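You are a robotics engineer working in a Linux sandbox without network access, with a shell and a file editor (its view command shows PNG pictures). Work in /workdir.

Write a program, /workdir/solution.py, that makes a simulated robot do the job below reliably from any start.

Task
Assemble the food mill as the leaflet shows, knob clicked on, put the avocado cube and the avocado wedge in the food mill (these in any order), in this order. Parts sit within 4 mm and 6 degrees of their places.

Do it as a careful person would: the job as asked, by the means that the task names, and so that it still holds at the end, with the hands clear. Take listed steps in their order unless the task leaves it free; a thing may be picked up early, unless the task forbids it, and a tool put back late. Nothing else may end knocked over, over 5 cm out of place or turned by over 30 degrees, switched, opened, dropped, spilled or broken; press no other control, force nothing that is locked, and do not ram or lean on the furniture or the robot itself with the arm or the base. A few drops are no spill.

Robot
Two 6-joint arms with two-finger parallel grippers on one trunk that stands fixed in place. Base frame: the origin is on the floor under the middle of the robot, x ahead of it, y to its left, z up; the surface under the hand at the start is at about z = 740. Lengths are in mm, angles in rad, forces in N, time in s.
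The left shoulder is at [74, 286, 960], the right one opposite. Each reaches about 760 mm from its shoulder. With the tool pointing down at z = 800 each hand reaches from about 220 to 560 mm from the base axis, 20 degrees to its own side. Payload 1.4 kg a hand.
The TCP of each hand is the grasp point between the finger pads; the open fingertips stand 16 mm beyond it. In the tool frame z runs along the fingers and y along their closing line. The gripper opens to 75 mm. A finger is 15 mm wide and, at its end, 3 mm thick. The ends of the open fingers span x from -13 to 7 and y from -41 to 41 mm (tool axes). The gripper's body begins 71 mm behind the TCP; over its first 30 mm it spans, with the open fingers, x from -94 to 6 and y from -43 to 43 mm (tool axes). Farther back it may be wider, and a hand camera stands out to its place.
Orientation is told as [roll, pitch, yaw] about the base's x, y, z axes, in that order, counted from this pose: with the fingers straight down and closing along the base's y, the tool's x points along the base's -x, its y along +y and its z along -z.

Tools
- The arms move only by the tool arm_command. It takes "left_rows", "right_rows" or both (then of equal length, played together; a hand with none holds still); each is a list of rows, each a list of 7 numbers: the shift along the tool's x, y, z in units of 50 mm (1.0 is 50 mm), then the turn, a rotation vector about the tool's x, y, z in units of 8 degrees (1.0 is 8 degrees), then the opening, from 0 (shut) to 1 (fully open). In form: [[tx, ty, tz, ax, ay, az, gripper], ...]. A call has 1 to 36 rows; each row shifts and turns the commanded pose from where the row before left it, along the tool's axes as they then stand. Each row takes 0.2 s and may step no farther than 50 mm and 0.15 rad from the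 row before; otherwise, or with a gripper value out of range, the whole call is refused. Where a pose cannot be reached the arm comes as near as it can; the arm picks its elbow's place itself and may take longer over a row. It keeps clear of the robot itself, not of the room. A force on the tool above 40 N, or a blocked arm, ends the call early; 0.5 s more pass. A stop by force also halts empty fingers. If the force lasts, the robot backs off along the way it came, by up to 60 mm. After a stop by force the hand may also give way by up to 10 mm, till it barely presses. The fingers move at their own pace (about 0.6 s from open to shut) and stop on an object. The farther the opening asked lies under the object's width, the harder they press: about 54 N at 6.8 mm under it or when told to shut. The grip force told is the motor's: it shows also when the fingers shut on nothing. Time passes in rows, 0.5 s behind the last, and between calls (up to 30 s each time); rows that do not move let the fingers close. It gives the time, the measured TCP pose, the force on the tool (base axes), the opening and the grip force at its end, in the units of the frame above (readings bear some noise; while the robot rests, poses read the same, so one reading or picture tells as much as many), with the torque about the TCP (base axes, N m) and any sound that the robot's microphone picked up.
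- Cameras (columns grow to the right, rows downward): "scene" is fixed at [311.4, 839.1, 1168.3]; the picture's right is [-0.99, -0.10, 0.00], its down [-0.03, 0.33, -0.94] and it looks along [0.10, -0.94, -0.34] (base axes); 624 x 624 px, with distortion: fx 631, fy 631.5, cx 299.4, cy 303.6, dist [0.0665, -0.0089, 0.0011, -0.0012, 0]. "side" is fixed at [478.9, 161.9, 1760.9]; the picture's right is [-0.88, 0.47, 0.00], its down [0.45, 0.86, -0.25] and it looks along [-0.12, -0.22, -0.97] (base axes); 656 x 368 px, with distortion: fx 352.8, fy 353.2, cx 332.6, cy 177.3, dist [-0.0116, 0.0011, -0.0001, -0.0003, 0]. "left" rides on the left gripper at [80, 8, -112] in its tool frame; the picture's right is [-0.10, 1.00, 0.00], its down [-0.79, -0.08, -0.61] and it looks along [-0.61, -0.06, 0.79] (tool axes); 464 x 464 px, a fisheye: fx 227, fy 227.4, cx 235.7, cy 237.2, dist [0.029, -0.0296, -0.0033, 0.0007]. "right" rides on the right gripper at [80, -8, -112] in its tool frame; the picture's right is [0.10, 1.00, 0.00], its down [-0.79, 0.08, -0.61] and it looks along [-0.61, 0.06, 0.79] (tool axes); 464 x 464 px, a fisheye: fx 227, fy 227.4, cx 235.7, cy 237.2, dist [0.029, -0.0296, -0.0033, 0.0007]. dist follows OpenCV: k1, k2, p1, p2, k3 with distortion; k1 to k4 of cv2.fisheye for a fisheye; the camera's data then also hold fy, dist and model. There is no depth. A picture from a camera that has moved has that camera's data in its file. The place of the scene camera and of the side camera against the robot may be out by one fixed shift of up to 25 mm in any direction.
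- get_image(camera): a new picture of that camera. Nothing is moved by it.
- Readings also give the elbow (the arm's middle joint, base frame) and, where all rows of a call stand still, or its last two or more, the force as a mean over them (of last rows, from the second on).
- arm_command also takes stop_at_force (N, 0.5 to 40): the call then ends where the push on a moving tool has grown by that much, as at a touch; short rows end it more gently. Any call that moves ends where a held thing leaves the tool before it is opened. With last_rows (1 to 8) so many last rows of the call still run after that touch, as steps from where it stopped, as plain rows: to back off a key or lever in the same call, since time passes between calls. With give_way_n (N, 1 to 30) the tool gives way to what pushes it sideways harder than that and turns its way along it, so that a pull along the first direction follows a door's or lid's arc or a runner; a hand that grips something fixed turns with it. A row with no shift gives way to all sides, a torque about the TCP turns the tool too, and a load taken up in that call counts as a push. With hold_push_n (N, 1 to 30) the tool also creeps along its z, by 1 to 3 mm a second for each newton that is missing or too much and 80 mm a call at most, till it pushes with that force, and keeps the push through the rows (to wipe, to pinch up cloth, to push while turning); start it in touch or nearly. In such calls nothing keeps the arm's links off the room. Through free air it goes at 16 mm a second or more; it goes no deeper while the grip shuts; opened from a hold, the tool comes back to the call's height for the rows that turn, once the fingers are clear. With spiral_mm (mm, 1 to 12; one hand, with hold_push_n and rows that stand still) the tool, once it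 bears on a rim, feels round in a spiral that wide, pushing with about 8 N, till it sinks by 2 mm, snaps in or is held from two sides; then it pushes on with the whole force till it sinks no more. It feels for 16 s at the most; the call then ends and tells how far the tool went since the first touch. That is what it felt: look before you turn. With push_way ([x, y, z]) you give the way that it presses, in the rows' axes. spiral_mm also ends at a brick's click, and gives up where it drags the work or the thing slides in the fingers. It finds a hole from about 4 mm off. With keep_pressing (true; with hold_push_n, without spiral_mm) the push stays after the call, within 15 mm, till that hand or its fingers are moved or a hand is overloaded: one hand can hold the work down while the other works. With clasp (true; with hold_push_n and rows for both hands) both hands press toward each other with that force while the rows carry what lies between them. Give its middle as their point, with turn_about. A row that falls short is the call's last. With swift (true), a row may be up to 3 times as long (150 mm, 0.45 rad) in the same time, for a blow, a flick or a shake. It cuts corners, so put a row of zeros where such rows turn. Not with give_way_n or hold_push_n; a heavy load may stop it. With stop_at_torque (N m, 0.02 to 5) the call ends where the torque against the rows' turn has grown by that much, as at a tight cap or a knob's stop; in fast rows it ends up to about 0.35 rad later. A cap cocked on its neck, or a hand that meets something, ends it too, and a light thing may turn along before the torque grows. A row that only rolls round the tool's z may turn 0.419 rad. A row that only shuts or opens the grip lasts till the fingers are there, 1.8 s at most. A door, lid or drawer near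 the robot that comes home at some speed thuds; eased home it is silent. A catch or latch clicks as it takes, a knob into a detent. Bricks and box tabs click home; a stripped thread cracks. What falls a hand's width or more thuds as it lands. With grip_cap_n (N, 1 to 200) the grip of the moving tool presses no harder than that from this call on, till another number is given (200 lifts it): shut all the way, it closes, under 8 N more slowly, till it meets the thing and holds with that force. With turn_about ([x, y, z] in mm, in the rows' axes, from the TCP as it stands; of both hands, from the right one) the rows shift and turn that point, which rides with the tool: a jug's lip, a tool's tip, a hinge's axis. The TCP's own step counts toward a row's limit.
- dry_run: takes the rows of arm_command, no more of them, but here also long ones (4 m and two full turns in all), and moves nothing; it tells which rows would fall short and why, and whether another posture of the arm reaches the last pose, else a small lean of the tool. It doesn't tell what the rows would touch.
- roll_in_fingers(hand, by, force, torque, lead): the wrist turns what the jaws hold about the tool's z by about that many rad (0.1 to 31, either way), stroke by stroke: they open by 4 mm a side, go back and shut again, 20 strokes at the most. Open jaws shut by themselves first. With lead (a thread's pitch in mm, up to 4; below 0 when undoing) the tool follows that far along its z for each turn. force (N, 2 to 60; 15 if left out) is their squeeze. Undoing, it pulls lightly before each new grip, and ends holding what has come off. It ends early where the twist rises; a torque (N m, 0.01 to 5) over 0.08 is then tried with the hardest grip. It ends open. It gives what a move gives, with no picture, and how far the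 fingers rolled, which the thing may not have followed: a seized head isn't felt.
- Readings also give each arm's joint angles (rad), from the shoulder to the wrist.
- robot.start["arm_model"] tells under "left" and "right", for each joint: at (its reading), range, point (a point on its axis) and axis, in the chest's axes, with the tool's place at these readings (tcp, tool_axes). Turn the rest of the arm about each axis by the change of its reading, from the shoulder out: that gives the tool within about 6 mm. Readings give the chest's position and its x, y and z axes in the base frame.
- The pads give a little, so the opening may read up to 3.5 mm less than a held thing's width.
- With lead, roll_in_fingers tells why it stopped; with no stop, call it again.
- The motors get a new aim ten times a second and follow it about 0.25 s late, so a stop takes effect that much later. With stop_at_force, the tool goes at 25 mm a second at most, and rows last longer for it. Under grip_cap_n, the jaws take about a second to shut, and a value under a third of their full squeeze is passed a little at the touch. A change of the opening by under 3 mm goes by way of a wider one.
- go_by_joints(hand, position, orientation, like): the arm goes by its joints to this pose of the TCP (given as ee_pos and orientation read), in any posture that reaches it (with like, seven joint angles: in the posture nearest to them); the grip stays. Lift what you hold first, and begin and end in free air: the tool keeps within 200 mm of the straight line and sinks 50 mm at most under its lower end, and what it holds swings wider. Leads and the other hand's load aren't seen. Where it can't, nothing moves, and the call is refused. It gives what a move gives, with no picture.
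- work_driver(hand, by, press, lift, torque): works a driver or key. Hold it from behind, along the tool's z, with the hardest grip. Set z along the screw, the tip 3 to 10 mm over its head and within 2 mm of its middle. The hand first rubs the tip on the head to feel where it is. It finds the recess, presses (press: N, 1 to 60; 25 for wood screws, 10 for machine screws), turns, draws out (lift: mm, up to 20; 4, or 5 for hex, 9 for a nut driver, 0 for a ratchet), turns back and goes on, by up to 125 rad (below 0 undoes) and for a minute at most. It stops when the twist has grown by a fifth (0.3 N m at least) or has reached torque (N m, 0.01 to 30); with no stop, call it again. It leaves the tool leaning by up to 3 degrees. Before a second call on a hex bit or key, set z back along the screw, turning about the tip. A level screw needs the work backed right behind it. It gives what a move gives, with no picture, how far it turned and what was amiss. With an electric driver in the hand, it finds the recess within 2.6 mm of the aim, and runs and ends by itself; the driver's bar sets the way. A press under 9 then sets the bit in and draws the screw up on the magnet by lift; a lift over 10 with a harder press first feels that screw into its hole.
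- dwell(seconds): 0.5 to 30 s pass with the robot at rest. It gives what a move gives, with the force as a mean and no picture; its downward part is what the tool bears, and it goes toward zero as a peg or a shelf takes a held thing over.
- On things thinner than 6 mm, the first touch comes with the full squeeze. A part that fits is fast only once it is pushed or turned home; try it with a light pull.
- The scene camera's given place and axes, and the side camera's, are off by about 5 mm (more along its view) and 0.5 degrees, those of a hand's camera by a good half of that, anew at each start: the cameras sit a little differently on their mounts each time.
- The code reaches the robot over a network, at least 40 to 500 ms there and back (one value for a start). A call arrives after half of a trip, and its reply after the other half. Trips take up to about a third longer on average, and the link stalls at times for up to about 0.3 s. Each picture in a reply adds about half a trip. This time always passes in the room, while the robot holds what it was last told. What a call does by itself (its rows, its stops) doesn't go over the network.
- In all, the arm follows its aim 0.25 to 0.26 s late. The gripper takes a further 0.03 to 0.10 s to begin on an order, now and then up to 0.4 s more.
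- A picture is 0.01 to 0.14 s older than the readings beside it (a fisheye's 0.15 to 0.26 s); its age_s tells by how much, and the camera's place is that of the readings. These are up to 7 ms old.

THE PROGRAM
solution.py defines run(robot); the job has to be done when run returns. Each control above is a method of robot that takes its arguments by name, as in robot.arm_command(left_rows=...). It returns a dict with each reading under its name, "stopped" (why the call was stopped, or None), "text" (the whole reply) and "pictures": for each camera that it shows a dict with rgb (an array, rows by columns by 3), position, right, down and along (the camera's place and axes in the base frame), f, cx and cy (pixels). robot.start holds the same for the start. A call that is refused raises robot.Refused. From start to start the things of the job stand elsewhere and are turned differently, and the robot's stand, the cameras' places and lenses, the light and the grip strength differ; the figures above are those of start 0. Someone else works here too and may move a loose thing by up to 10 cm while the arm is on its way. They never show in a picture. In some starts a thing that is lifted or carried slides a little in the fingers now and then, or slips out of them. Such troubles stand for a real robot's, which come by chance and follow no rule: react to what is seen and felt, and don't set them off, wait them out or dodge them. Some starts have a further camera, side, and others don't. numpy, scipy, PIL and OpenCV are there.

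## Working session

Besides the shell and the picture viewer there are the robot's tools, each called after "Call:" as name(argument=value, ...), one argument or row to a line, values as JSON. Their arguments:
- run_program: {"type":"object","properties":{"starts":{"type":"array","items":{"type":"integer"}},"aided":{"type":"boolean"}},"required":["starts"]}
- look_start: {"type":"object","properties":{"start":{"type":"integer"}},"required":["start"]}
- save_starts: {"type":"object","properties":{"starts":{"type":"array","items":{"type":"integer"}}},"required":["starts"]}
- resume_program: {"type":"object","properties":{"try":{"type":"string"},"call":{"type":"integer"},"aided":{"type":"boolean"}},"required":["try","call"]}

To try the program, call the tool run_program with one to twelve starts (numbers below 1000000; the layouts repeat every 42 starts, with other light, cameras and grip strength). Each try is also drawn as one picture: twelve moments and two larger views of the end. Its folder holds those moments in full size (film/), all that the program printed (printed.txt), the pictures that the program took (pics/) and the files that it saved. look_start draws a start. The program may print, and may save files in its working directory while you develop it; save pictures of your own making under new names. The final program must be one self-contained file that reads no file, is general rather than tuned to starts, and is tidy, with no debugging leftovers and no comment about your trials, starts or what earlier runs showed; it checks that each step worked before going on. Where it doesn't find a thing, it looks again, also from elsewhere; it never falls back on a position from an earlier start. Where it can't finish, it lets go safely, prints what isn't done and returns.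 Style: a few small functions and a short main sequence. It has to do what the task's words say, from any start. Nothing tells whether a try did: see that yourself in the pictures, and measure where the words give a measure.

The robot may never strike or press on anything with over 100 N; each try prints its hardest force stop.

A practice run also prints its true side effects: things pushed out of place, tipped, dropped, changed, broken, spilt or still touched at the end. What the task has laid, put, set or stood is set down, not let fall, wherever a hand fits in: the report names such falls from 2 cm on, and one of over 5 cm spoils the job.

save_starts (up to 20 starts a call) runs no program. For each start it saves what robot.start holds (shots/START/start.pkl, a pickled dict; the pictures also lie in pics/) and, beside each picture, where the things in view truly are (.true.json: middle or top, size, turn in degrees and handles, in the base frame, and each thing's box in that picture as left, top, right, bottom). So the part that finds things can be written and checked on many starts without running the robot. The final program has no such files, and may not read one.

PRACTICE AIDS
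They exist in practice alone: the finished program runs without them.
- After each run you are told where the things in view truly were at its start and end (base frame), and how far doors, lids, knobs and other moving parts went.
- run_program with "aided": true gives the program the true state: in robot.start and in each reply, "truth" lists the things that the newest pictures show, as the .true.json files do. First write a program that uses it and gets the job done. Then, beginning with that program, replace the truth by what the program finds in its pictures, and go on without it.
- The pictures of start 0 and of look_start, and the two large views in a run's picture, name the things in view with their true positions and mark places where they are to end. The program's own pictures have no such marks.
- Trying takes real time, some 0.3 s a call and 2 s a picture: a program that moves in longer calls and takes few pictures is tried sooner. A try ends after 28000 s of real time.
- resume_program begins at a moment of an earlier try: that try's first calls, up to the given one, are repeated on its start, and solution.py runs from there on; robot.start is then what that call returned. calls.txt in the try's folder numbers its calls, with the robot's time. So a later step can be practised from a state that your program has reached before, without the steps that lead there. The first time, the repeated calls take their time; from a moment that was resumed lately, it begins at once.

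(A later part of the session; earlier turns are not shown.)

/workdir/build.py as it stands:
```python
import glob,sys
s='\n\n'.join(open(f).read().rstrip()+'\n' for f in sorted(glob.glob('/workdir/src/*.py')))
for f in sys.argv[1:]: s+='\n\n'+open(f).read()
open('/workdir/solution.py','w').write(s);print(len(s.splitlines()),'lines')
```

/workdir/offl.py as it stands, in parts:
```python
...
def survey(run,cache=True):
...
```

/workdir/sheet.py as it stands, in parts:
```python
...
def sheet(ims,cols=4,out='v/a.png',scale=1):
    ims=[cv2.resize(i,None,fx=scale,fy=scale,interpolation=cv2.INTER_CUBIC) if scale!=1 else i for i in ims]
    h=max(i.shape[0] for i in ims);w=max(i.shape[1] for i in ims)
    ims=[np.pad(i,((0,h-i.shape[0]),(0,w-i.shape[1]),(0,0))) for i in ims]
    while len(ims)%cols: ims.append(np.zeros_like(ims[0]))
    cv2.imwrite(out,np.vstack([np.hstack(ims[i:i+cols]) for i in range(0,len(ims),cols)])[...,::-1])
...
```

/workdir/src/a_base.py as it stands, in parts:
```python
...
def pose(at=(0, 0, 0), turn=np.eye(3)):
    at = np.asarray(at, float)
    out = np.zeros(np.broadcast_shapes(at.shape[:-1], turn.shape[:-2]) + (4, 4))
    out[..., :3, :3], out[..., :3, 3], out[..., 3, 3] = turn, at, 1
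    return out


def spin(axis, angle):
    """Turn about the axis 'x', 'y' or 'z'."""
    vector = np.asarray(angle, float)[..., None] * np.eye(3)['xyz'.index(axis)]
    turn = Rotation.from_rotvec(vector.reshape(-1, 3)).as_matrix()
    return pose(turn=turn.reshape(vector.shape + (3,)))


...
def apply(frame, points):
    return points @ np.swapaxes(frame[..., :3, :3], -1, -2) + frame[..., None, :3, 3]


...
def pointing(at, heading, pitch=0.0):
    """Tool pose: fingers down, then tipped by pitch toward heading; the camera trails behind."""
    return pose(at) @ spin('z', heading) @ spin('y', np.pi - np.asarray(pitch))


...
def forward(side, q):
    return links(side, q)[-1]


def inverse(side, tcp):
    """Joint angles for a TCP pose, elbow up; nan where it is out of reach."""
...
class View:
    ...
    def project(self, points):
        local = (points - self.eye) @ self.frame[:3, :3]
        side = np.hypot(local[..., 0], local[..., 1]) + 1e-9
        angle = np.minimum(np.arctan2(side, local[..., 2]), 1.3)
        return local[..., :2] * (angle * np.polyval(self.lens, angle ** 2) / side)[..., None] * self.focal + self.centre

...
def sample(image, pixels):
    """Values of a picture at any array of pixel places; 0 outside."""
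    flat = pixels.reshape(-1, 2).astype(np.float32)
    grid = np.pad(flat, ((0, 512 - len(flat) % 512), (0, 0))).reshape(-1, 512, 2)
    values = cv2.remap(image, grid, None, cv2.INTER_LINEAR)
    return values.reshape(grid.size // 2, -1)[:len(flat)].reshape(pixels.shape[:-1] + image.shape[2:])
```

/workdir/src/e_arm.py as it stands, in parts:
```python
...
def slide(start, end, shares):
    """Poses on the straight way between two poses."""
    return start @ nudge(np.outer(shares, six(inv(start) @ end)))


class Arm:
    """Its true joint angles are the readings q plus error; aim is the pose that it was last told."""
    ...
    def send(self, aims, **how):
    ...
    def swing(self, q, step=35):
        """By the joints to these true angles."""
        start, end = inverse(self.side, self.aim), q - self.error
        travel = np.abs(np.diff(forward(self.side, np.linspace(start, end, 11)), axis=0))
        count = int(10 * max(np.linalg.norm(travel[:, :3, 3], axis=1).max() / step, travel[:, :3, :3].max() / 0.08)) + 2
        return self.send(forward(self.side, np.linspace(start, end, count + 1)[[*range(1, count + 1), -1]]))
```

View /workdir/start0/pics/000_scene.png

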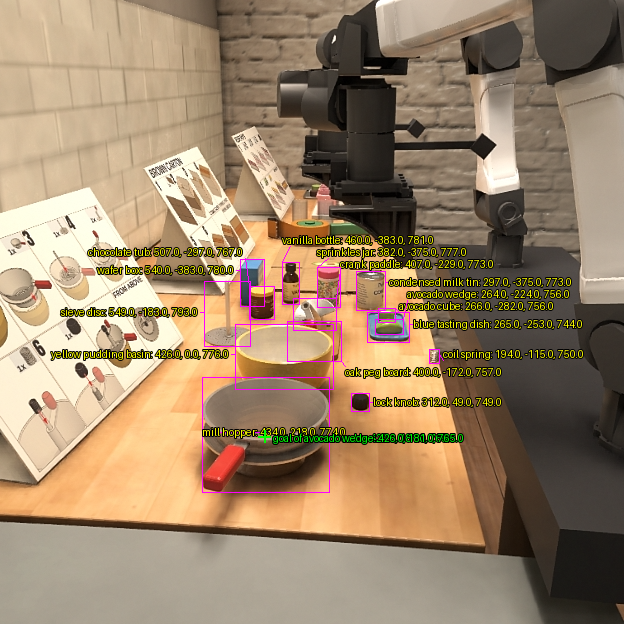

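View /workdir/runs/008_start126/film.png

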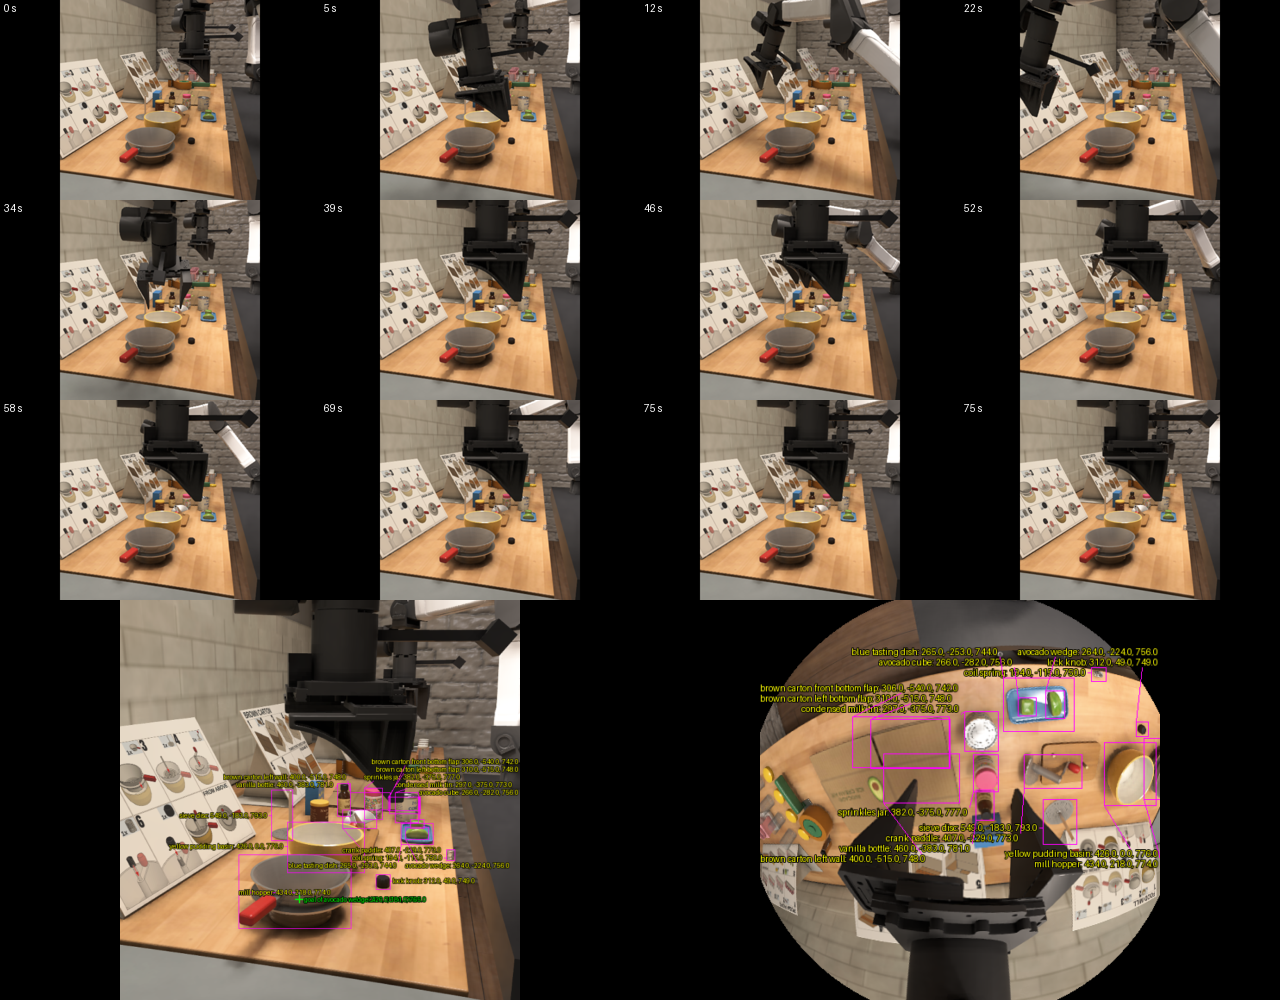

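```bash
cd /workdir; ls -lt t*.py | head -5; cat t12.py t11.py t10.py; python3 -c "
from offl import *
at,V,arms,T=survey('008_start126')
for t in T.values(): print(t)
"
```

```text
-rw-r--r-- 1 agent agent 1207 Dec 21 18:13 t4.py
-rw-r--r-- 1 agent agent 1275 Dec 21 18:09 t3.py
-rw-r--r-- 1 agent agent  351 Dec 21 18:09 t2.py
-rw-r--r-- 1 agent agent  299 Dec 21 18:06 t1.py
-rw-r--r-- 1 agent agent 1161 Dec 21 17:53 t11.py
from dev import *
ims=[]
for s,name in ((5,'lock knob'),(8,'lock knob'),(27,'lock knob'),(23,'coil spring')):
    st=pickle.load(open(f'shots/{s}/start.pkl','rb'))
    for cam in ('right','left','scene'):
        import os
        f=glob.glob(f'shots/{s}/pics/*{cam}.true.json')[0];T=json.load(open(f))
        T=T if isinstance(T,list) else T.get('things',T)
        t=[t for t in T if t['name']==name]
        if not t: continue
        t=t[0];b=t.get('box')
        if not b: continue
        c=np.array([b[0]+b[2],b[1]+b[3]])/2;k=300/44
        ims.append(lab(cv2.warpAffine((255*(st['pictures'][cam]['rgb']/255.)**.6).astype(np.uint8),np.array([[k,0,150-k*c[0]],[0,k,150-k*c[1]]]),(300,300),flags=cv2.INTER_CUBIC),f'{s} {cam}'))
    print(s,t)
sheet(ims,6,out='v/b.png')
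from geo import *
at2,V2,arms2=load('006_start4')
vs=[V2[i] for i in (25,26,27,28)]
def disc(t,v):
    F=pose([t[0],t[1],t[2]])@nudge([0,0,0,t[6],t[7],0])
    return [(apply(F,ring(t[3],2,70)),None)]+sides(v,F,t[4],14,t[4],102,40)+[(apply(F,ring(t[4]*.8,t[5],12)),None)]
t,s=geofit(disc,[579,-28,738,44.5,3.8,106,0,0],vs,[5,5,3,.05,.03,.2,.1,.1],(6,4,3,2));t,s=geofit(disc,t,vs,[5,5,3,1,1,3,1,1],(2,1.5,1));print(t,s)
ims=show(disc,t,vs,size=460)
vs=[V2[i] for i in (21,22,23,24)]
def spr(t,v):
    F=pose([t[0],t[1],t[2]]);a=azimuth(v.eye-F[:3,3])
    return [(apply(F,ring(t[3],t[5],20,a+1.5,a+4.8)),None),(apply(F,ring(t[4],t[5],20)),None),(apply(F,ring(t[3],0,14,a-1.3,a+1.3)),None)]+sides(v,F,t[3],1,t[3],19,12)
def px(i,u,v_,P,r,size=460):
    v=V2[i];c=v.project(np.array(P,float));rr=227*r/np.linalg.norm(P-v.eye);k=size/2/rr
    return v,(np.array([u,v_])-size/2)/k+c
P=[494,-166,750];top=triang([px(21,1535-1380,622-460,P,24),px(22,168,1080-920,P,24),px(23,626-460,1110-920,P,24),px(24,1152-920,1110-920,P,24)]);print(top)
t,s=geofit(spr,[*top[:2],top[2]-20,7.5,5.5,20],vs,[3,3,3,1,1,1],(2,1.5,1));print(t,s)
ims+=show(spr,t,vs,size=460)
sheet(ims,4)
from geo import *
at2,V2,arms2=load('006_start4')
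vs=[V2[i] for i in range(12,17)]
F0=pose([343,-10,767])@spin('z',np.radians(33))@spin('y',np.radians(57))@pose([-8.5,0,-48.5])
# hand-picked pixels from the crops
def px(i,u,v_,P=np.array([346,-10,767.]),r=70,size=460):
    v=V2[i];c=v.project(P);rr=227*r/np.linalg.norm(P-v.eye);k=size/2/rr
    return v,(np.array([u,v_])-size/2)/k+c
top=triang([px(12,1099-920,740-460),px(13,1548-1380,722-460),px(15,648-460,1162-920),px(17,1532-1380,1164-920)])
c1=triang([px(12,1014-920,582-460),px(13,1546-1380,518-460),px(14,218,962-920),px(15,798-460,993-920),px(17,1549-1380,1006-920)])
c2=triang([px(12,1287-920,560-460),px(13,1795-1380,640-460),px(15,812-460,1222-920),px(16,1112-920,958-920),px(17,1806-1380,1110-920)])
g=triang([px(12,1125-920,833-460),px(13,1518-1380,790-460),px(14,114,1185-920),px(15,528-460,1120-920),px(16,1266-920,1228-920),px(17,1521-1380,1268-920)])
print(top,c1,c2,g)
print(apply(inv(F0),np.array([top,c1,c2,g])))
def model(t,v):
    F=F0@nudge(t[:6]);r,Rb,z1,z2,gr,rb,L=t[6:13];gz,gw,ge,gh=t[13:17]
    a=np.linspace(np.pi/2,1.5*np.pi,50);z=np.linspace(z1,z2,50)
    blade=np.c_[Rb*np.cos(a),Rb*np.sin(a),z]
    C=[(apply(F,blade),None),(apply(F,np.linspace([0,12,z1],[0,Rb,z1],12)),None),(apply(F,np.linspace([0,-12,z2],[0,-Rb,z2],12)),None)]
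    C+=sides(v,F,r,22,r,L-3,25)
    if apply(inv(F),v.eye[None])[0,2]>L+20: C+=[(apply(F,ring(r,L,24)),None),(apply(F,ring(rb,L,16)),None)]
    return C
m=(c1+c2)/2;z=unit(top-m);x=g-top;x=unit(x-z*(x@z));R=np.c_[x,np.cross(z,x),z]
F0=pose(top-70*z,R);print(apply(inv(F0),np.array([top,c1,c2,g])))
def gripshape(t):
    gr=t[10];gz,gw,ge,gh=t[13:17];s=np.linspace(-1,1,9)
    return lathe(*[(gw-(gw-ge)*k*k,gz+gh*k) for k in s])+[gr,0,0]
def model2(t,v):
    C=model(t,v);F=F0@nudge(t[:6]);P0=apply(F0@nudge(T[:6]),gripshape(T));h=cv2.convexHull(v.project(P0).astype(np.float32),returnPoints=False)[:,0]
    return C+[(apply(F,gripshape(t))[np.r_[h,h[0]]],None)]
T=np.array([0,0,0,0,0,0,8.5,41.5,1.5,19,48,4.7,70,84,8.5,5.5,13.])
for k in range(3):
    T,s=geofit(model2,T,vs+[V2[17]],[3,3,.01,3,3,3,1,1,5,5,3,1,3,3,1,1,2],(4,3,2,1.5,1));print(T,s)
F=F0@nudge(T[:6]);print(F,np.degrees(np.arccos(F[2,2])))
sheet(show(model2,T,vs+[V2[17]]),3)
at,V,arms=load('005_start2')
def crop(v,P,r,size=460,g=1,text=''):
    c=v.project(P);rr=227*r/np.linalg.norm(P-v.eye)
    return draw(v,[(np.zeros((0,3)),np.eye(4))],size,centre=c,r=rr,g=g,text=text)
ims=show(model2,T,vs[:4],size=460)
ims+=[crop(V2[i],np.array([472,14,761.]),24,text=i,g=.6) for i in (18,19,20)]+[crop(V2[i],np.array([494,-166,750.]),24,text=i) for i in (21,22,23,24)]+[crop(V2[i],np.array([585,-14,793.]),70,text=i) for i in (25,26,27,28)]+[crop(V[14],np.array([585,-140,840.]),25)]
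sheet(ims,4)
{'name': 'yellow pudding basin', 'centre': [426.0, 0.0, 776.0], 'size': [144.0, 144.0, 72.0], 'yaw': -91.0, 'tilt': 0, 'foot_top_z': [740.0, 812.0]}
{'name': 'mill hopper', 'centre': [434.0, 218.0, 774.0], 'size': [228.0, 152.0, 68.0], 'yaw': 78.0, 'tilt': 0, 'foot_top_z': [740.0, 808.0]}
{'name': 'sieve disc', 'centre': [549.0, -183.0, 793.0], 'size': [89.0, 89.0, 106.0], 'yaw': 20.0, 'tilt': 0, 'foot_top_z': [740.0, 846.0]}
{'name': 'crank paddle', 'centre': [407.0, -229.0, 773.0], 'size': [100.0, 83.0, 97.0], 'yaw': 118.0, 'tilt': 50, 'foot_top_z': [692.0, 853.0]}
{'name': 'coil spring', 'centre': [194.0, -115.0, 750.0], 'size': [15.0, 15.0, 20.0], 'yaw': -92.0, 'tilt': 0, 'foot_top_z': [740.0, 760.0]}
{'name': 'lock knob', 'centre': [312.0, 49.0, 749.0], 'size': [24.0, 24.0, 18.0], 'yaw': 48.0, 'tilt': 0, 'foot_top_z': [740.0, 758.0]}
{'name': 'avocado cube', 'centre': [266.0, -282.0, 756.0], 'size': [25.0, 30.0, 24.0], 'yaw': 87.0, 'tilt': 0, 'foot_top_z': [744.0, 768.0]}
{'name': 'food mill', 'top': [426.0, 181.0, 765.0], 'size': [92.0, 92.0], 'yaw': -12.0}
{'name': 'avocado wedge', 'centre': [264.0, -224.0, 756.0], 'size': [25.0, 50.0, 24.0], 'yaw': 99.0, 'tilt': 0, 'foot_top_z': [744.0, 768.0]}
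{'name': 'blue tasting dish', 'centre': [265.0, -253.0, 744.0], 'size': [126.0, 70.0, 9.0], 'yaw': 93.0, 'tilt': 0, 'foot_top_z': [740.0, 749.0]}
{'name': 'oak peg board', 'centre': [400.0, -172.0, 757.0], 'size': [150.0, 100.0, 34.0], 'yaw': -90.0, 'tilt': 0, 'foot_top_z': [740.0, 774.0]}
{'name': 'condensed milk tin', 'centre': [297.0, -375.0, 773.0], 'size': [54.0, 54.0, 66.0], 'yaw': -90.0, 'tilt': 0, 'foot_top_z': [740.0, 806.0]}
{'name': 'sprinkles jar', 'centre': [382.0, -375.0, 777.0], 'size': [44.0, 44.0, 75.0], 'yaw': -90.0, 'tilt': 0, 'foot_top_z': [740.0, 815.0]}
{'name': 'chocolate tub', 'centre': [507.0, -297.0, 767.0], 'size': [47.0, 47.0, 54.0], 'yaw': -90.0, 'tilt': 0, 'foot_top_z': [740.0, 794.0]}
{'name': 'vanilla bottle', 'centre': [460.0, -383.0, 781.0], 'size': [34.0, 34.0, 82.0], 'yaw': -90.0, 'tilt': 0, 'foot_top_z': [740.0, 822.0]}
{'name': 'wafer box', 'centre': [540.0, -383.0, 780.0], 'size': [70.0, 36.0, 80.0], 'yaw': -90.0, 'tilt': 0, 'foot_top_z': [740.0, 820.0]}
{'name': 'brown carton left bottom flap', 'centre': [310.0, -515.0, 748.0], 'handles': [[280.0, -539.0, 749.0]], 'moves': 'turns', 'axis': [0.0, -1.0, 0.03], 'pivot': [348.0, -515.0, 748.0], 'now': 0.0, 'shut_open': [90.0, 0.0]}
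{'name': 'brown carton front bottom flap', 'centre': [306.0, -540.0, 742.0], 'handles': [[276.0, -508.0, 742.0]], 'moves': 'turns', 'axis': [0.0, 1.0, 0.0], 'pivot': [344.0, -540.0, 742.0], 'now': 0.0, 'shut_open': [90.0, 0.0]}
{'name': 'brown carton left wall', 'centre': [400.0, -515.0, 748.0], 'moves': 'turns', 'axis': [-1.0, 0.0, 0.0], 'pivot': [400.0, -590.0, 749.0], 'now': 2.0, 'shut_open': [90.0, 0.0]}
{'name': 'food mill leaflet', 'centre': [743.0, 45.0, 873.0], 'size': [420.0, 193.0, 265.0], 'yaw': -97.0, 'tilt': 0, 'foot_top_z': [740.0, 1005.0]}
{'name': 'churn bridge', 'centre': [505.0, 533.0, 759.0], 'size': [236.0, 32.0, 10.0], 'yaw': 0.0, 'tilt': 0, 'foot_top_z': [754.0, 764.0]}
{'name': 'bridge rest', 'centre': [505.0, 533.0, 747.0], 'size': [138.0, 56.0, 14.0], 'yaw': 0.0, 'tilt': 0, 'foot_top_z': [740.0, 754.0]}
{'name': 'can lid', 'centre': [430.0, 620.0, 752.0], 'size': [84.0, 84.0, 25.0], 'yaw': -90.0, 'tilt': 0, 'foot_top_z': [740.0, 765.0]}
{'name': 'brown carton left top flap', 'centre': [490.0, -515.0, 748.0], 'handles': [[520.0, -515.0, 748.0]], 'moves': 'turns', 'axis': [0.0, 1.0, -0.03], 'pivot': [452.0, -515.0, 748.0], 'now': 0.0, 'shut_open': [90.0, 0.0]}
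{'name': 'brown carton front top flap', 'centre': [494.0, -540.0, 742.0], 'handles': [[524.0, -540.0, 742.0]], 'moves': 'turns', 'axis': [0.0, -1.0, 0.0], 'pivot': [456.0, -540.0, 742.0], 'now': 0.0, 'shut_open': [90.0, 0.0]}
```

```bash
cd /workdir; ls -lt v | head -20; cat runs/008_start126/printed.txt | head
```

```text
total 13040
-rw-r--r-- 1 agent agent 2383929 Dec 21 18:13 a.png
-rw-r--r-- 1 agent agent  766806 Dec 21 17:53 b.png
-rw-r--r-- 1 agent agent 3305561 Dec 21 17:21 m2.png
-rw-r--r-- 1 agent agent 3495900 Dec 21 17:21 m1.png
-rw-r--r-- 1 agent agent 3384136 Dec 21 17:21 m0.png
```

View /workdir/v/a.png

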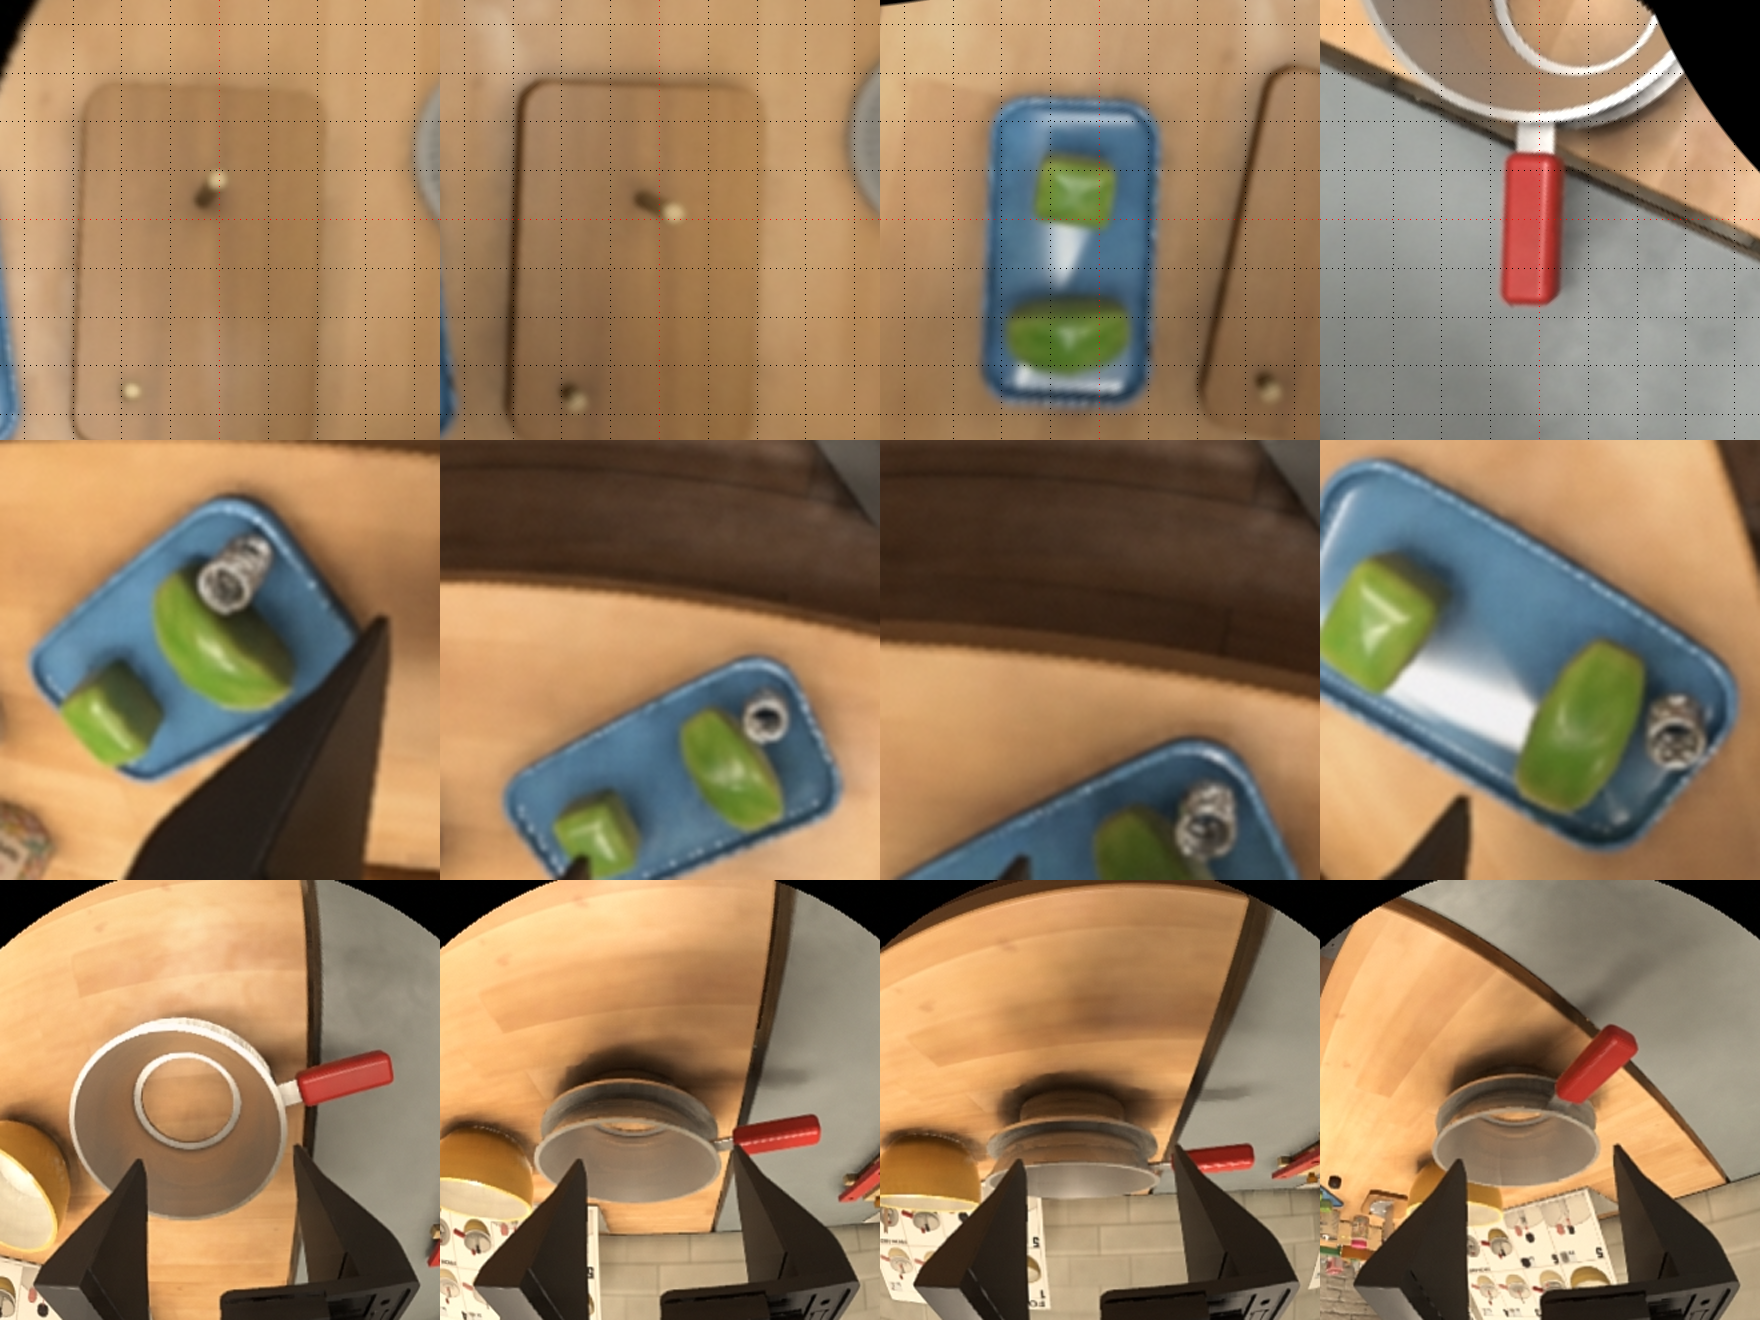

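```bash
cd /workdir; cat t4.py t3.py; python3 - <<'E'
from offl import *
at,V,arms,T=survey('008_start126')
# rectified leaflet
t=T['food mill leaflet']
F=pose([t['centre'][0],t['centre'][1],740])@spin('z',np.radians(t['yaw']))
u,w=np.meshgrid(np.linspace(-215,215,1290),np.linspace(1,0,990))
P=apply(F,np.stack([u,-96+193*w,265*w],-1).reshape(-1,3)).reshape(990,1290,3)
best=[]
for i in (2,3,10,11):
    best.append(sample(V[i].rgb,V[i].project(P))[::2,::2])
sheet(best,2,out='v/b.png')
E
```

```text
from offl import *
def ortho(v,F,r,z,size=440):
    a=np.linspace(-r,r,size);P=apply(F,grid(a,a,[z]));px=v.project(P).reshape(size,size,2)
    im=sample(v.rgb,px).copy()
    for k in np.arange(-r+r%20,r,20):
        i=int((k+r)/2/r*(size-1));im[i,::6]=(0,0,0) if k else (255,0,0);im[::6,i]=(0,0,0) if k else (255,0,0)
    return im
at,V,arms,T=survey('008_start65');ims=[]
def fr(n,back=0): t=T[n];return pose([*t['centre'][:2],740])@spin('z',np.radians(t['yaw']))@pose([back,0,0])
for i in (13,14): ims.append(ortho(V[i],fr('oak peg board'),90,12))
ims+=[ortho(V[14],fr('blue tasting dish'),90,9),ortho(V[6],fr('mill hopper',60),90,68)]
at,V,arms,T=survey('008_start86')
def crop(v,P,r,size=440,g=1,text=''):
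    P=np.array(P,float);c=v.project(P);rr=227*r/np.linalg.norm(P-v.eye)
    return draw(v,[(np.zeros((0,3)),np.eye(4))],size,centre=c,r=rr,g=g,text=text)
D=pickle.load(open('runs/005_start2/log.pkl','rb'))['log']
ims+=[cv2.resize(D[i]['pic']['rgb'][a:a+147,b:b+147],(440,440),interpolation=cv2.INTER_CUBIC) for i,a,b in((16,140,50),(19,60,130),(20,60,130),(21,80,130))]
ims+=[cv2.resize(D[i]['pic']['rgb'][:330,67:397],(440,440),interpolation=cv2.INTER_CUBIC) for i in (24,26,27,28)]
sheet(ims,4)
from offl import *
import dev
def camera(s,e):
    e=np.asarray(e);S=pose([60,-300*s.arm.side,960]);six_=np.zeros(e.shape[:-1]+(6,));six_[...,3:5]=np.degrees(e[...,6:8]);six_[...,:3]=e[...,8:11]*500
    return S@nudge(six_)@inv(S)@forward(s.arm.side,s.q+e[...,:6])@s.arm.mount
N=11
src=open('src/d_map.py').read();src=src[src.index('class Atlas'):].replace('np.zeros(6)','np.zeros(N)').replace('1e-4 * np.eye(6)','1e-4*np.eye(N)').replace('(6 * (','(N * (').replace('np.arange(6)','np.arange(N)').replace('reshape(-1, 6)','reshape(-1,N)').replace('np.radians(3) ** 2 * np.eye(6)','np.diag(np.radians([3]*6+[1,1,.01,.01,.01])**2)')
PLAY=np.radians([.2,.15,.15,.2,.25,.25,.01,.01,.01,.01,.01]);exec(src)
E=[]
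for run in RUNS:
    at,V,arms,T=survey(run);old=View.camera;View.camera=camera;at=Atlas()
    V=[v for i,v in enumerate(V) if not(i%8==2 and run[9:] in('65','51'))]
    for v in V: v.correct(np.r_[v.error,np.zeros(5)]);v.arm.offset=np.zeros(N);at.add(v,10)
    at.adjust([4,2,1,.7]);at.anchor();at.adjust([4,2,1,.7,.5,.5])
    for a in arms.values():
        e=np.degrees([v.error for v in V if v.arm is a]);print(run,a.name,e.mean(0)[:8],e.std(0)[:6])
        if len(e)==8:E.append(e-e.mean(0))
    View.camera=old
print(np.mean(E,0)[:,:6]);print(np.std(E,0)[:,:6])
```

View /workdir/v/b.png

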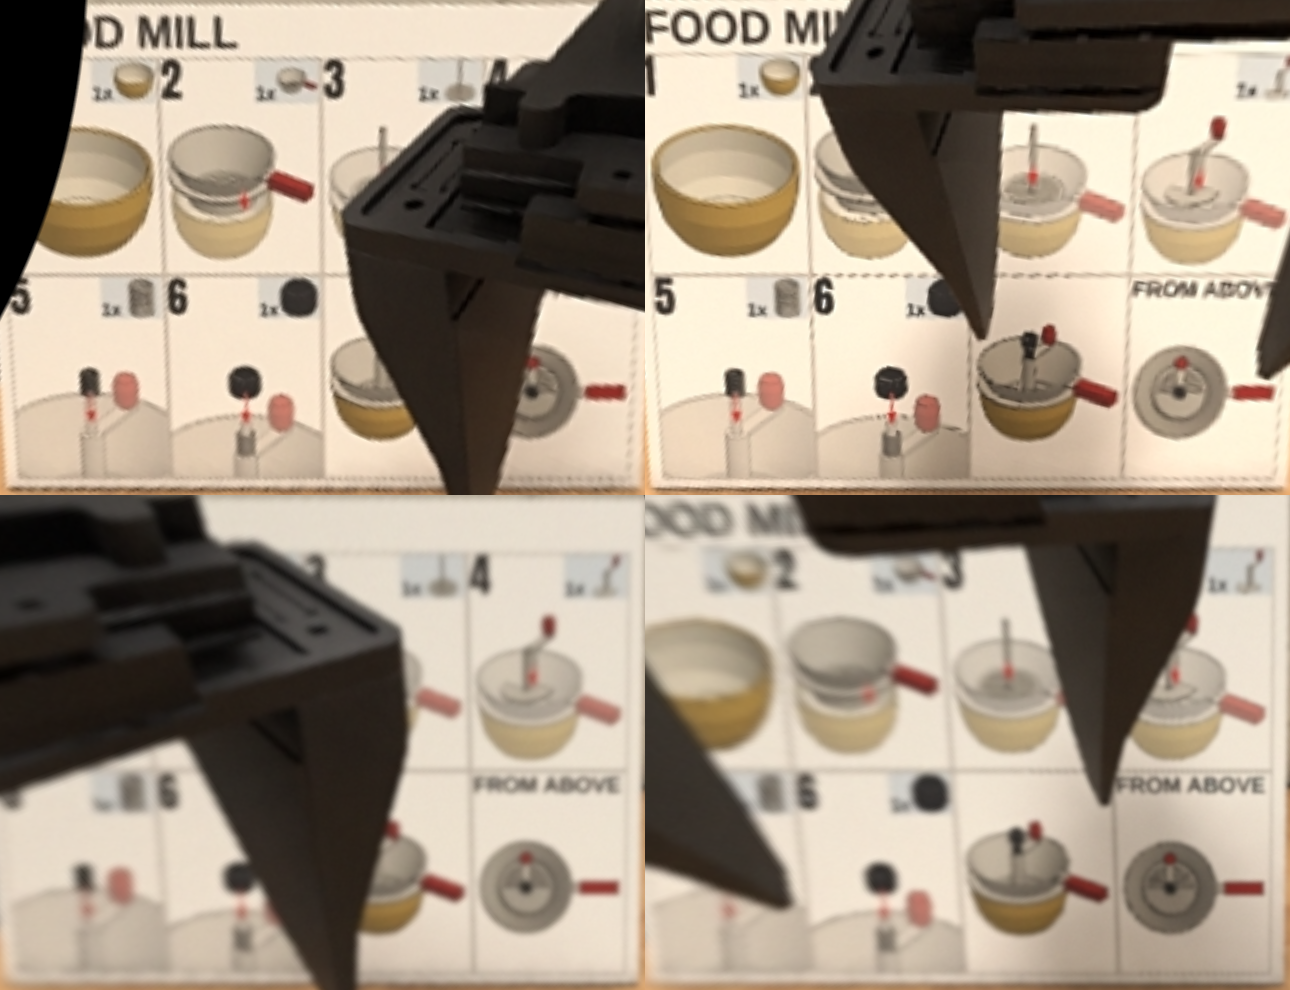

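```bash
cd /workdir; cat x1.py; cat runs/007_start2/printed.txt | head -60; tail -30 runs/007_start2/solution.py
```

```text
import pickle
def run(robot):
    L=[];a=Arm(robot,'right');b=Arm(robot,'left')
    b.swing(inverse(-1,pointing([300,350,980],0)))
    def log(tag): L.append((tag,inverse(1,a.aim),a.q,a.reply['right_wrist_force'],a.reply['t']))
    rng=np.random.default_rng(0)
    for P,h,p in (([450,0,950],.6,.5),([330,-250,930],0,0),([560,-150,930],.2,.6)):
        a.swing(inverse(1,pointing(P,h,p)));log('go')
        a.send(np.array([a.aim]*3));log('wait')
        for ax in range(3):
            for d in [1]*5+[-1]*8+[1]*5:
                A=a.aim.copy();A[ax,3]+=d;a.send(np.array([A,A]));log(f'ax{ax}')
        for k in range(6):
            q=inverse(1,a.aim)+rng.normal(0,.01,6);a.send(forward(1,np.array([q,q])));log('step')
            amp=np.radians([1,1,1,2,2,2])*np.array([1,1,-.7,-.7,.45,.45,-.25,-.25,.1,.1,0,0])[:,None]
            a.send(forward(1,q+amp));log('dither')
    pickle.dump(L,open('lag.pkl','wb'))
    for y in (-300,-200,-100,0):
      for z in (760,830):
        r=[]
        for x in (220,190,160,130):
            q=inverse(1,pointing([x,y,z],0))
            if np.isnan(q).any(): r.append('nan');continue
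            t=robot.dry_run(right_rows=a.rows(np.array([pointing([x+120,y,z+100],0),pointing([x,y,z],0)])))
            r.append(t['text'][:150])
            if 'every row' not in t['text']: break
        print(y,z,x,r[-1])
    print({k:v for k,v in t.items()})
-300 760 190 right hand would fall short: row 2 (row 2: the arm would meet the robot's body; short by 20.0 mm and 0.0 rad; no clear posture reaches the last pose f
-300 830 220 right hand would fall short: row 2 (row 2: the arm would meet the robot's body; short by 12.0 mm and 0.0 rad; no clear posture reaches the last pose f
-200 760 160 right hand would fall short: row 2 (row 2: the arm would meet the robot's body; short by 26.0 mm and 0.0 rad; no clear posture reaches the last pose f
-200 830 160 right hand would fall short: row 2 (row 2: the arm would meet the robot's body; short by 14.0 mm and 0.0 rad; no clear posture reaches the last pose f
-100 760 160 right hand would fall short: row 2 (row 2: the arm would meet the robot's body; short by 14.0 mm and 0.0 rad; no clear posture reaches the last pose f
-100 830 160 right hand would fall short: row 2 (row 2: the arm would meet the robot's body; short by 14.0 mm and 0.0 rad; no clear posture reaches the last pose f
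0 760 160 right hand would fall short: row 2 (row 2: the arm would meet the robot's body; short by 15.0 mm and 0.0 rad; no clear posture reaches the last pose f
0 830 160 right hand would fall short: row 2 (row 2: the arm would meet the robot's body; short by 15.0 mm and 0.0 rad; no clear posture reaches the last pose f
{'stopped': None, 'text': "right hand would fall short: row 2 (row 2: the arm would meet the robot's body; short by 15.0 mm and 0.0 rad; no clear posture reaches the last pose from here)", 'right hand would fall short': "row 2 (row 2: the arm would meet the robot's body; short by 15.0 mm and 0.0 rad; no clear posture reaches the last pose from here)", 'truth': [{'name': 'yellow pudding basin', 'centre': [491.0, 20.0, 776.0], 'size': [144.0, 144.0, 72.0], 'yaw': -92.0, 'tilt': 0, 'foot_top_z': [740.0, 812.0]}, {'name': 'mill hopper', 'centre': [432.0, 249.0, 774.0], 'size': [228.0, 152.0, 68.0], 'yaw': 108.0, 'tilt': 0, 'foot_top_z': [740.0, 808.0]}, {'name': 'sieve disc', 'centre': [580.0, -140.0, 793.0], 'size': [89.0, 89.0, 106.0], 'yaw': -90.0, 'tilt': 0, 'foot_top_z': [740.0, 846.0]}, {'name': 'crank paddle', 'centre': [461.0, -186.0, 800.0], 'size': [100.0, 83.0, 97.0], 'yaw': 5.0, 'tilt': 2, 'foot_top_z': [750.0, 851.0]}, {'name': 'coil spring', 'centre': [267.0, -219.0, 754.0], 'size': [15.0, 15.0, 20.0], 'yaw': 11.0, 'tilt': 0, 'foot_top_z': [744.0, 764.0]}, {'name': 'lock knob', 'centre': [257.0, -138.0, 749.0], 'size': [24.0, 24.0, 18.0], 'yaw': 74.0, 'tilt': 0, 'foot_top_z': [740.0, 758.0]}, {'name': 'avocado cube', 'centre': [325.0, -273.0, 756.0], 'size': [25.0, 30.0, 24.0], 'yaw': 120.0, 'tilt': 0, 'foot_top_z': [744.0, 768.0]}, {'name': 'food mill', 'top': [444.0, 213.0, 765.0], 'size': [92.0, 92.0], 'yaw': 18.0}, {'name': 'avocado wedge',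 'centre': [291.0, -226.0, 756.0], 'size': [25.0, 50.0, 24.0], 'yaw': 132.0, 'tilt': 0, 'foot_top_z': [744.0, 768.0]}, {'name': 'chocolate tub', 'centre': [557.0, -297.0, 767.0], 'size': [47.0, 47.0, 54.0], 'yaw': -90.0, 'tilt': 0, 'foot_top_z': [740.0, 794.0]}, {'name': 'oak peg board', 'centre': [453.0, -214.0, 757.0], 'size': [150.0, 100.0, 34.0], 'yaw': -85.0, 'tilt': 0, 'foot_top_z': [740.0, 774.0]}, {'name': 'food mill leaflet', 'centre': [767.0, -116.0, 873.0], 'size': [420.0, 193.0, 265.0], 'yaw': -99.0, 'tilt': 0, 'foot_top_z': [740.0, 1005.0]}, {'name': 'wafer box', 'centre': [590.0, -383.0, 780.0], 'size': [70.0, 36.0, 80.0], 'yaw': -90.0, 'tilt': 0, 'foot_top_z': [740.0, 820.0]}, {'name': 'vanilla bottle', 'centre': [510.0, -383.0, 781.0], 'size': [34.0, 34.0, 82.0], 'yaw': -90.0, 'tilt': 0, 'foot_top_z': [740.0, 822.0]}, {'name': 'sprinkles jar', 'centre': [432.0, -375.0, 777.0], 'size': [44.0, 44.0, 75.0], 'yaw': -90.0, 'tilt': 0, 'foot_top_z': [740.0, 815.0]}, {'name': 'blue tasting dish', 'centre': [308.0, -250.0, 744.0], 'size': [126.0, 70.0, 9.0], 'yaw': 126.0, 'tilt': 0, 'foot_top_z': [740.0, 749.0]}], 'pictures': {}}


import pickle
def run(robot):
    L=[];a=Arm(robot,'right');b=Arm(robot,'left')
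    b.swing(inverse(-1,pointing([300,350,980],0)))
    def log(tag): L.append((tag,inverse(1,a.aim),a.q,a.reply['right_wrist_force'],a.reply['t']))
    rng=np.random.default_rng(0)
    for P,h,p in (([450,0,950],.6,.5),([330,-250,930],0,0),([560,-150,930],.2,.6)):
        a.swing(inverse(1,pointing(P,h,p)));log('go')
        a.send(np.array([a.aim]*3));log('wait')
        for ax in range(3):
            for d in [1]*5+[-1]*8+[1]*5:
                A=a.aim.copy();A[ax,3]+=d;a.send(np.array([A,A]));log(f'ax{ax}')
        for k in range(6):
            q=inverse(1,a.aim)+rng.normal(0,.01,6);a.send(forward(1,np.array([q,q])));log('step')
            amp=np.radians([1,1,1,2,2,2])*np.array([1,1,-.7,-.7,.45,.45,-.25,-.25,.1,.1,0,0])[:,None]
            a.send(forward(1,q+amp));log('dither')
    pickle.dump(L,open('lag.pkl','wb'))
    for y in (-300,-200,-100,0):
      for z in (760,830):
        r=[]
        for x in (220,190,160,130):
            q=inverse(1,pointing([x,y,z],0))
            if np.isnan(q).any(): r.append('nan');continue
            t=robot.dry_run(right_rows=a.rows(np.array([pointing([x+120,y,z+100],0),pointing([x,y,z],0)])))
            r.append(t['text'][:150])
            if 'every row' not in t['text']: break
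        print(y,z,x,r[-1])
    print({k:v for k,v in t.items()})
```

```bash
cd /workdir; cat > x3.py <<'E'
import pickle
def run(robot):
    L=[];a=Arm(robot,'right');b=Arm(robot,'left')
    b.swing(inverse(-1,pointing([300,350,980],0)))
    def log(tag): L.append((tag,inverse(1,a.aim),a.q,a.reply['right_wrist_force'],a.reply['t']))
    rng=np.random.default_rng(0)
    for P,h,p in (([450,0,930],.6,.5),([370,80,930],.8,0.2),([540,-50,930],.4,.6)):
        T=pointing(P,h,p);q=inverse(1,T)
        a.swing(q);log('go')
        # repeated approach by joints
        for amp,n in ((1.5,4),(1.5,10),(.8,4)):
            c=np.zeros(6)
            d=np.radians(amp)*np.sign(inverse(1,pose([0,0,10])@T)-q);d[[0,4,5]]=np.radians(amp)*np.array([1,1.5,1.5])
            for k in range(5):
                a.send(forward(1,q+c+d*np.r_[.5,1,1,np.linspace(1,0,n+1),0,0][:,None]));log(f'rep{amp},{n}')
                L[-1]+=(q,)
                if k in(1,3): c=c+q-a.q
        # descent in steps, no correction
        a.send(slide(a.aim,pose([0,0,20])@T,[.5,1,1]))
        for k in range(14):
            A=pose([0,0,-2])@a.aim;a.send(slide(a.aim,A,[.33,.66,1,1]));log('down')
        for k in range(6):
            A=pose([0,0,-2])@a.aim;a.send(slide(a.aim,A,[1,1]));log('downq')
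        # sideways creep
        for ax in (0,1):
          for d in [.5]*12+[-.5]*16:
            A=a.aim.copy();A[ax,3]+=d;a.send(slide(a.aim,A,[.5,1,1]));log(f'ax{ax}')
    pickle.dump(L,open('lag.pkl','wb'))
E
python3 build.py x3.py
```

```text
562 lines
```

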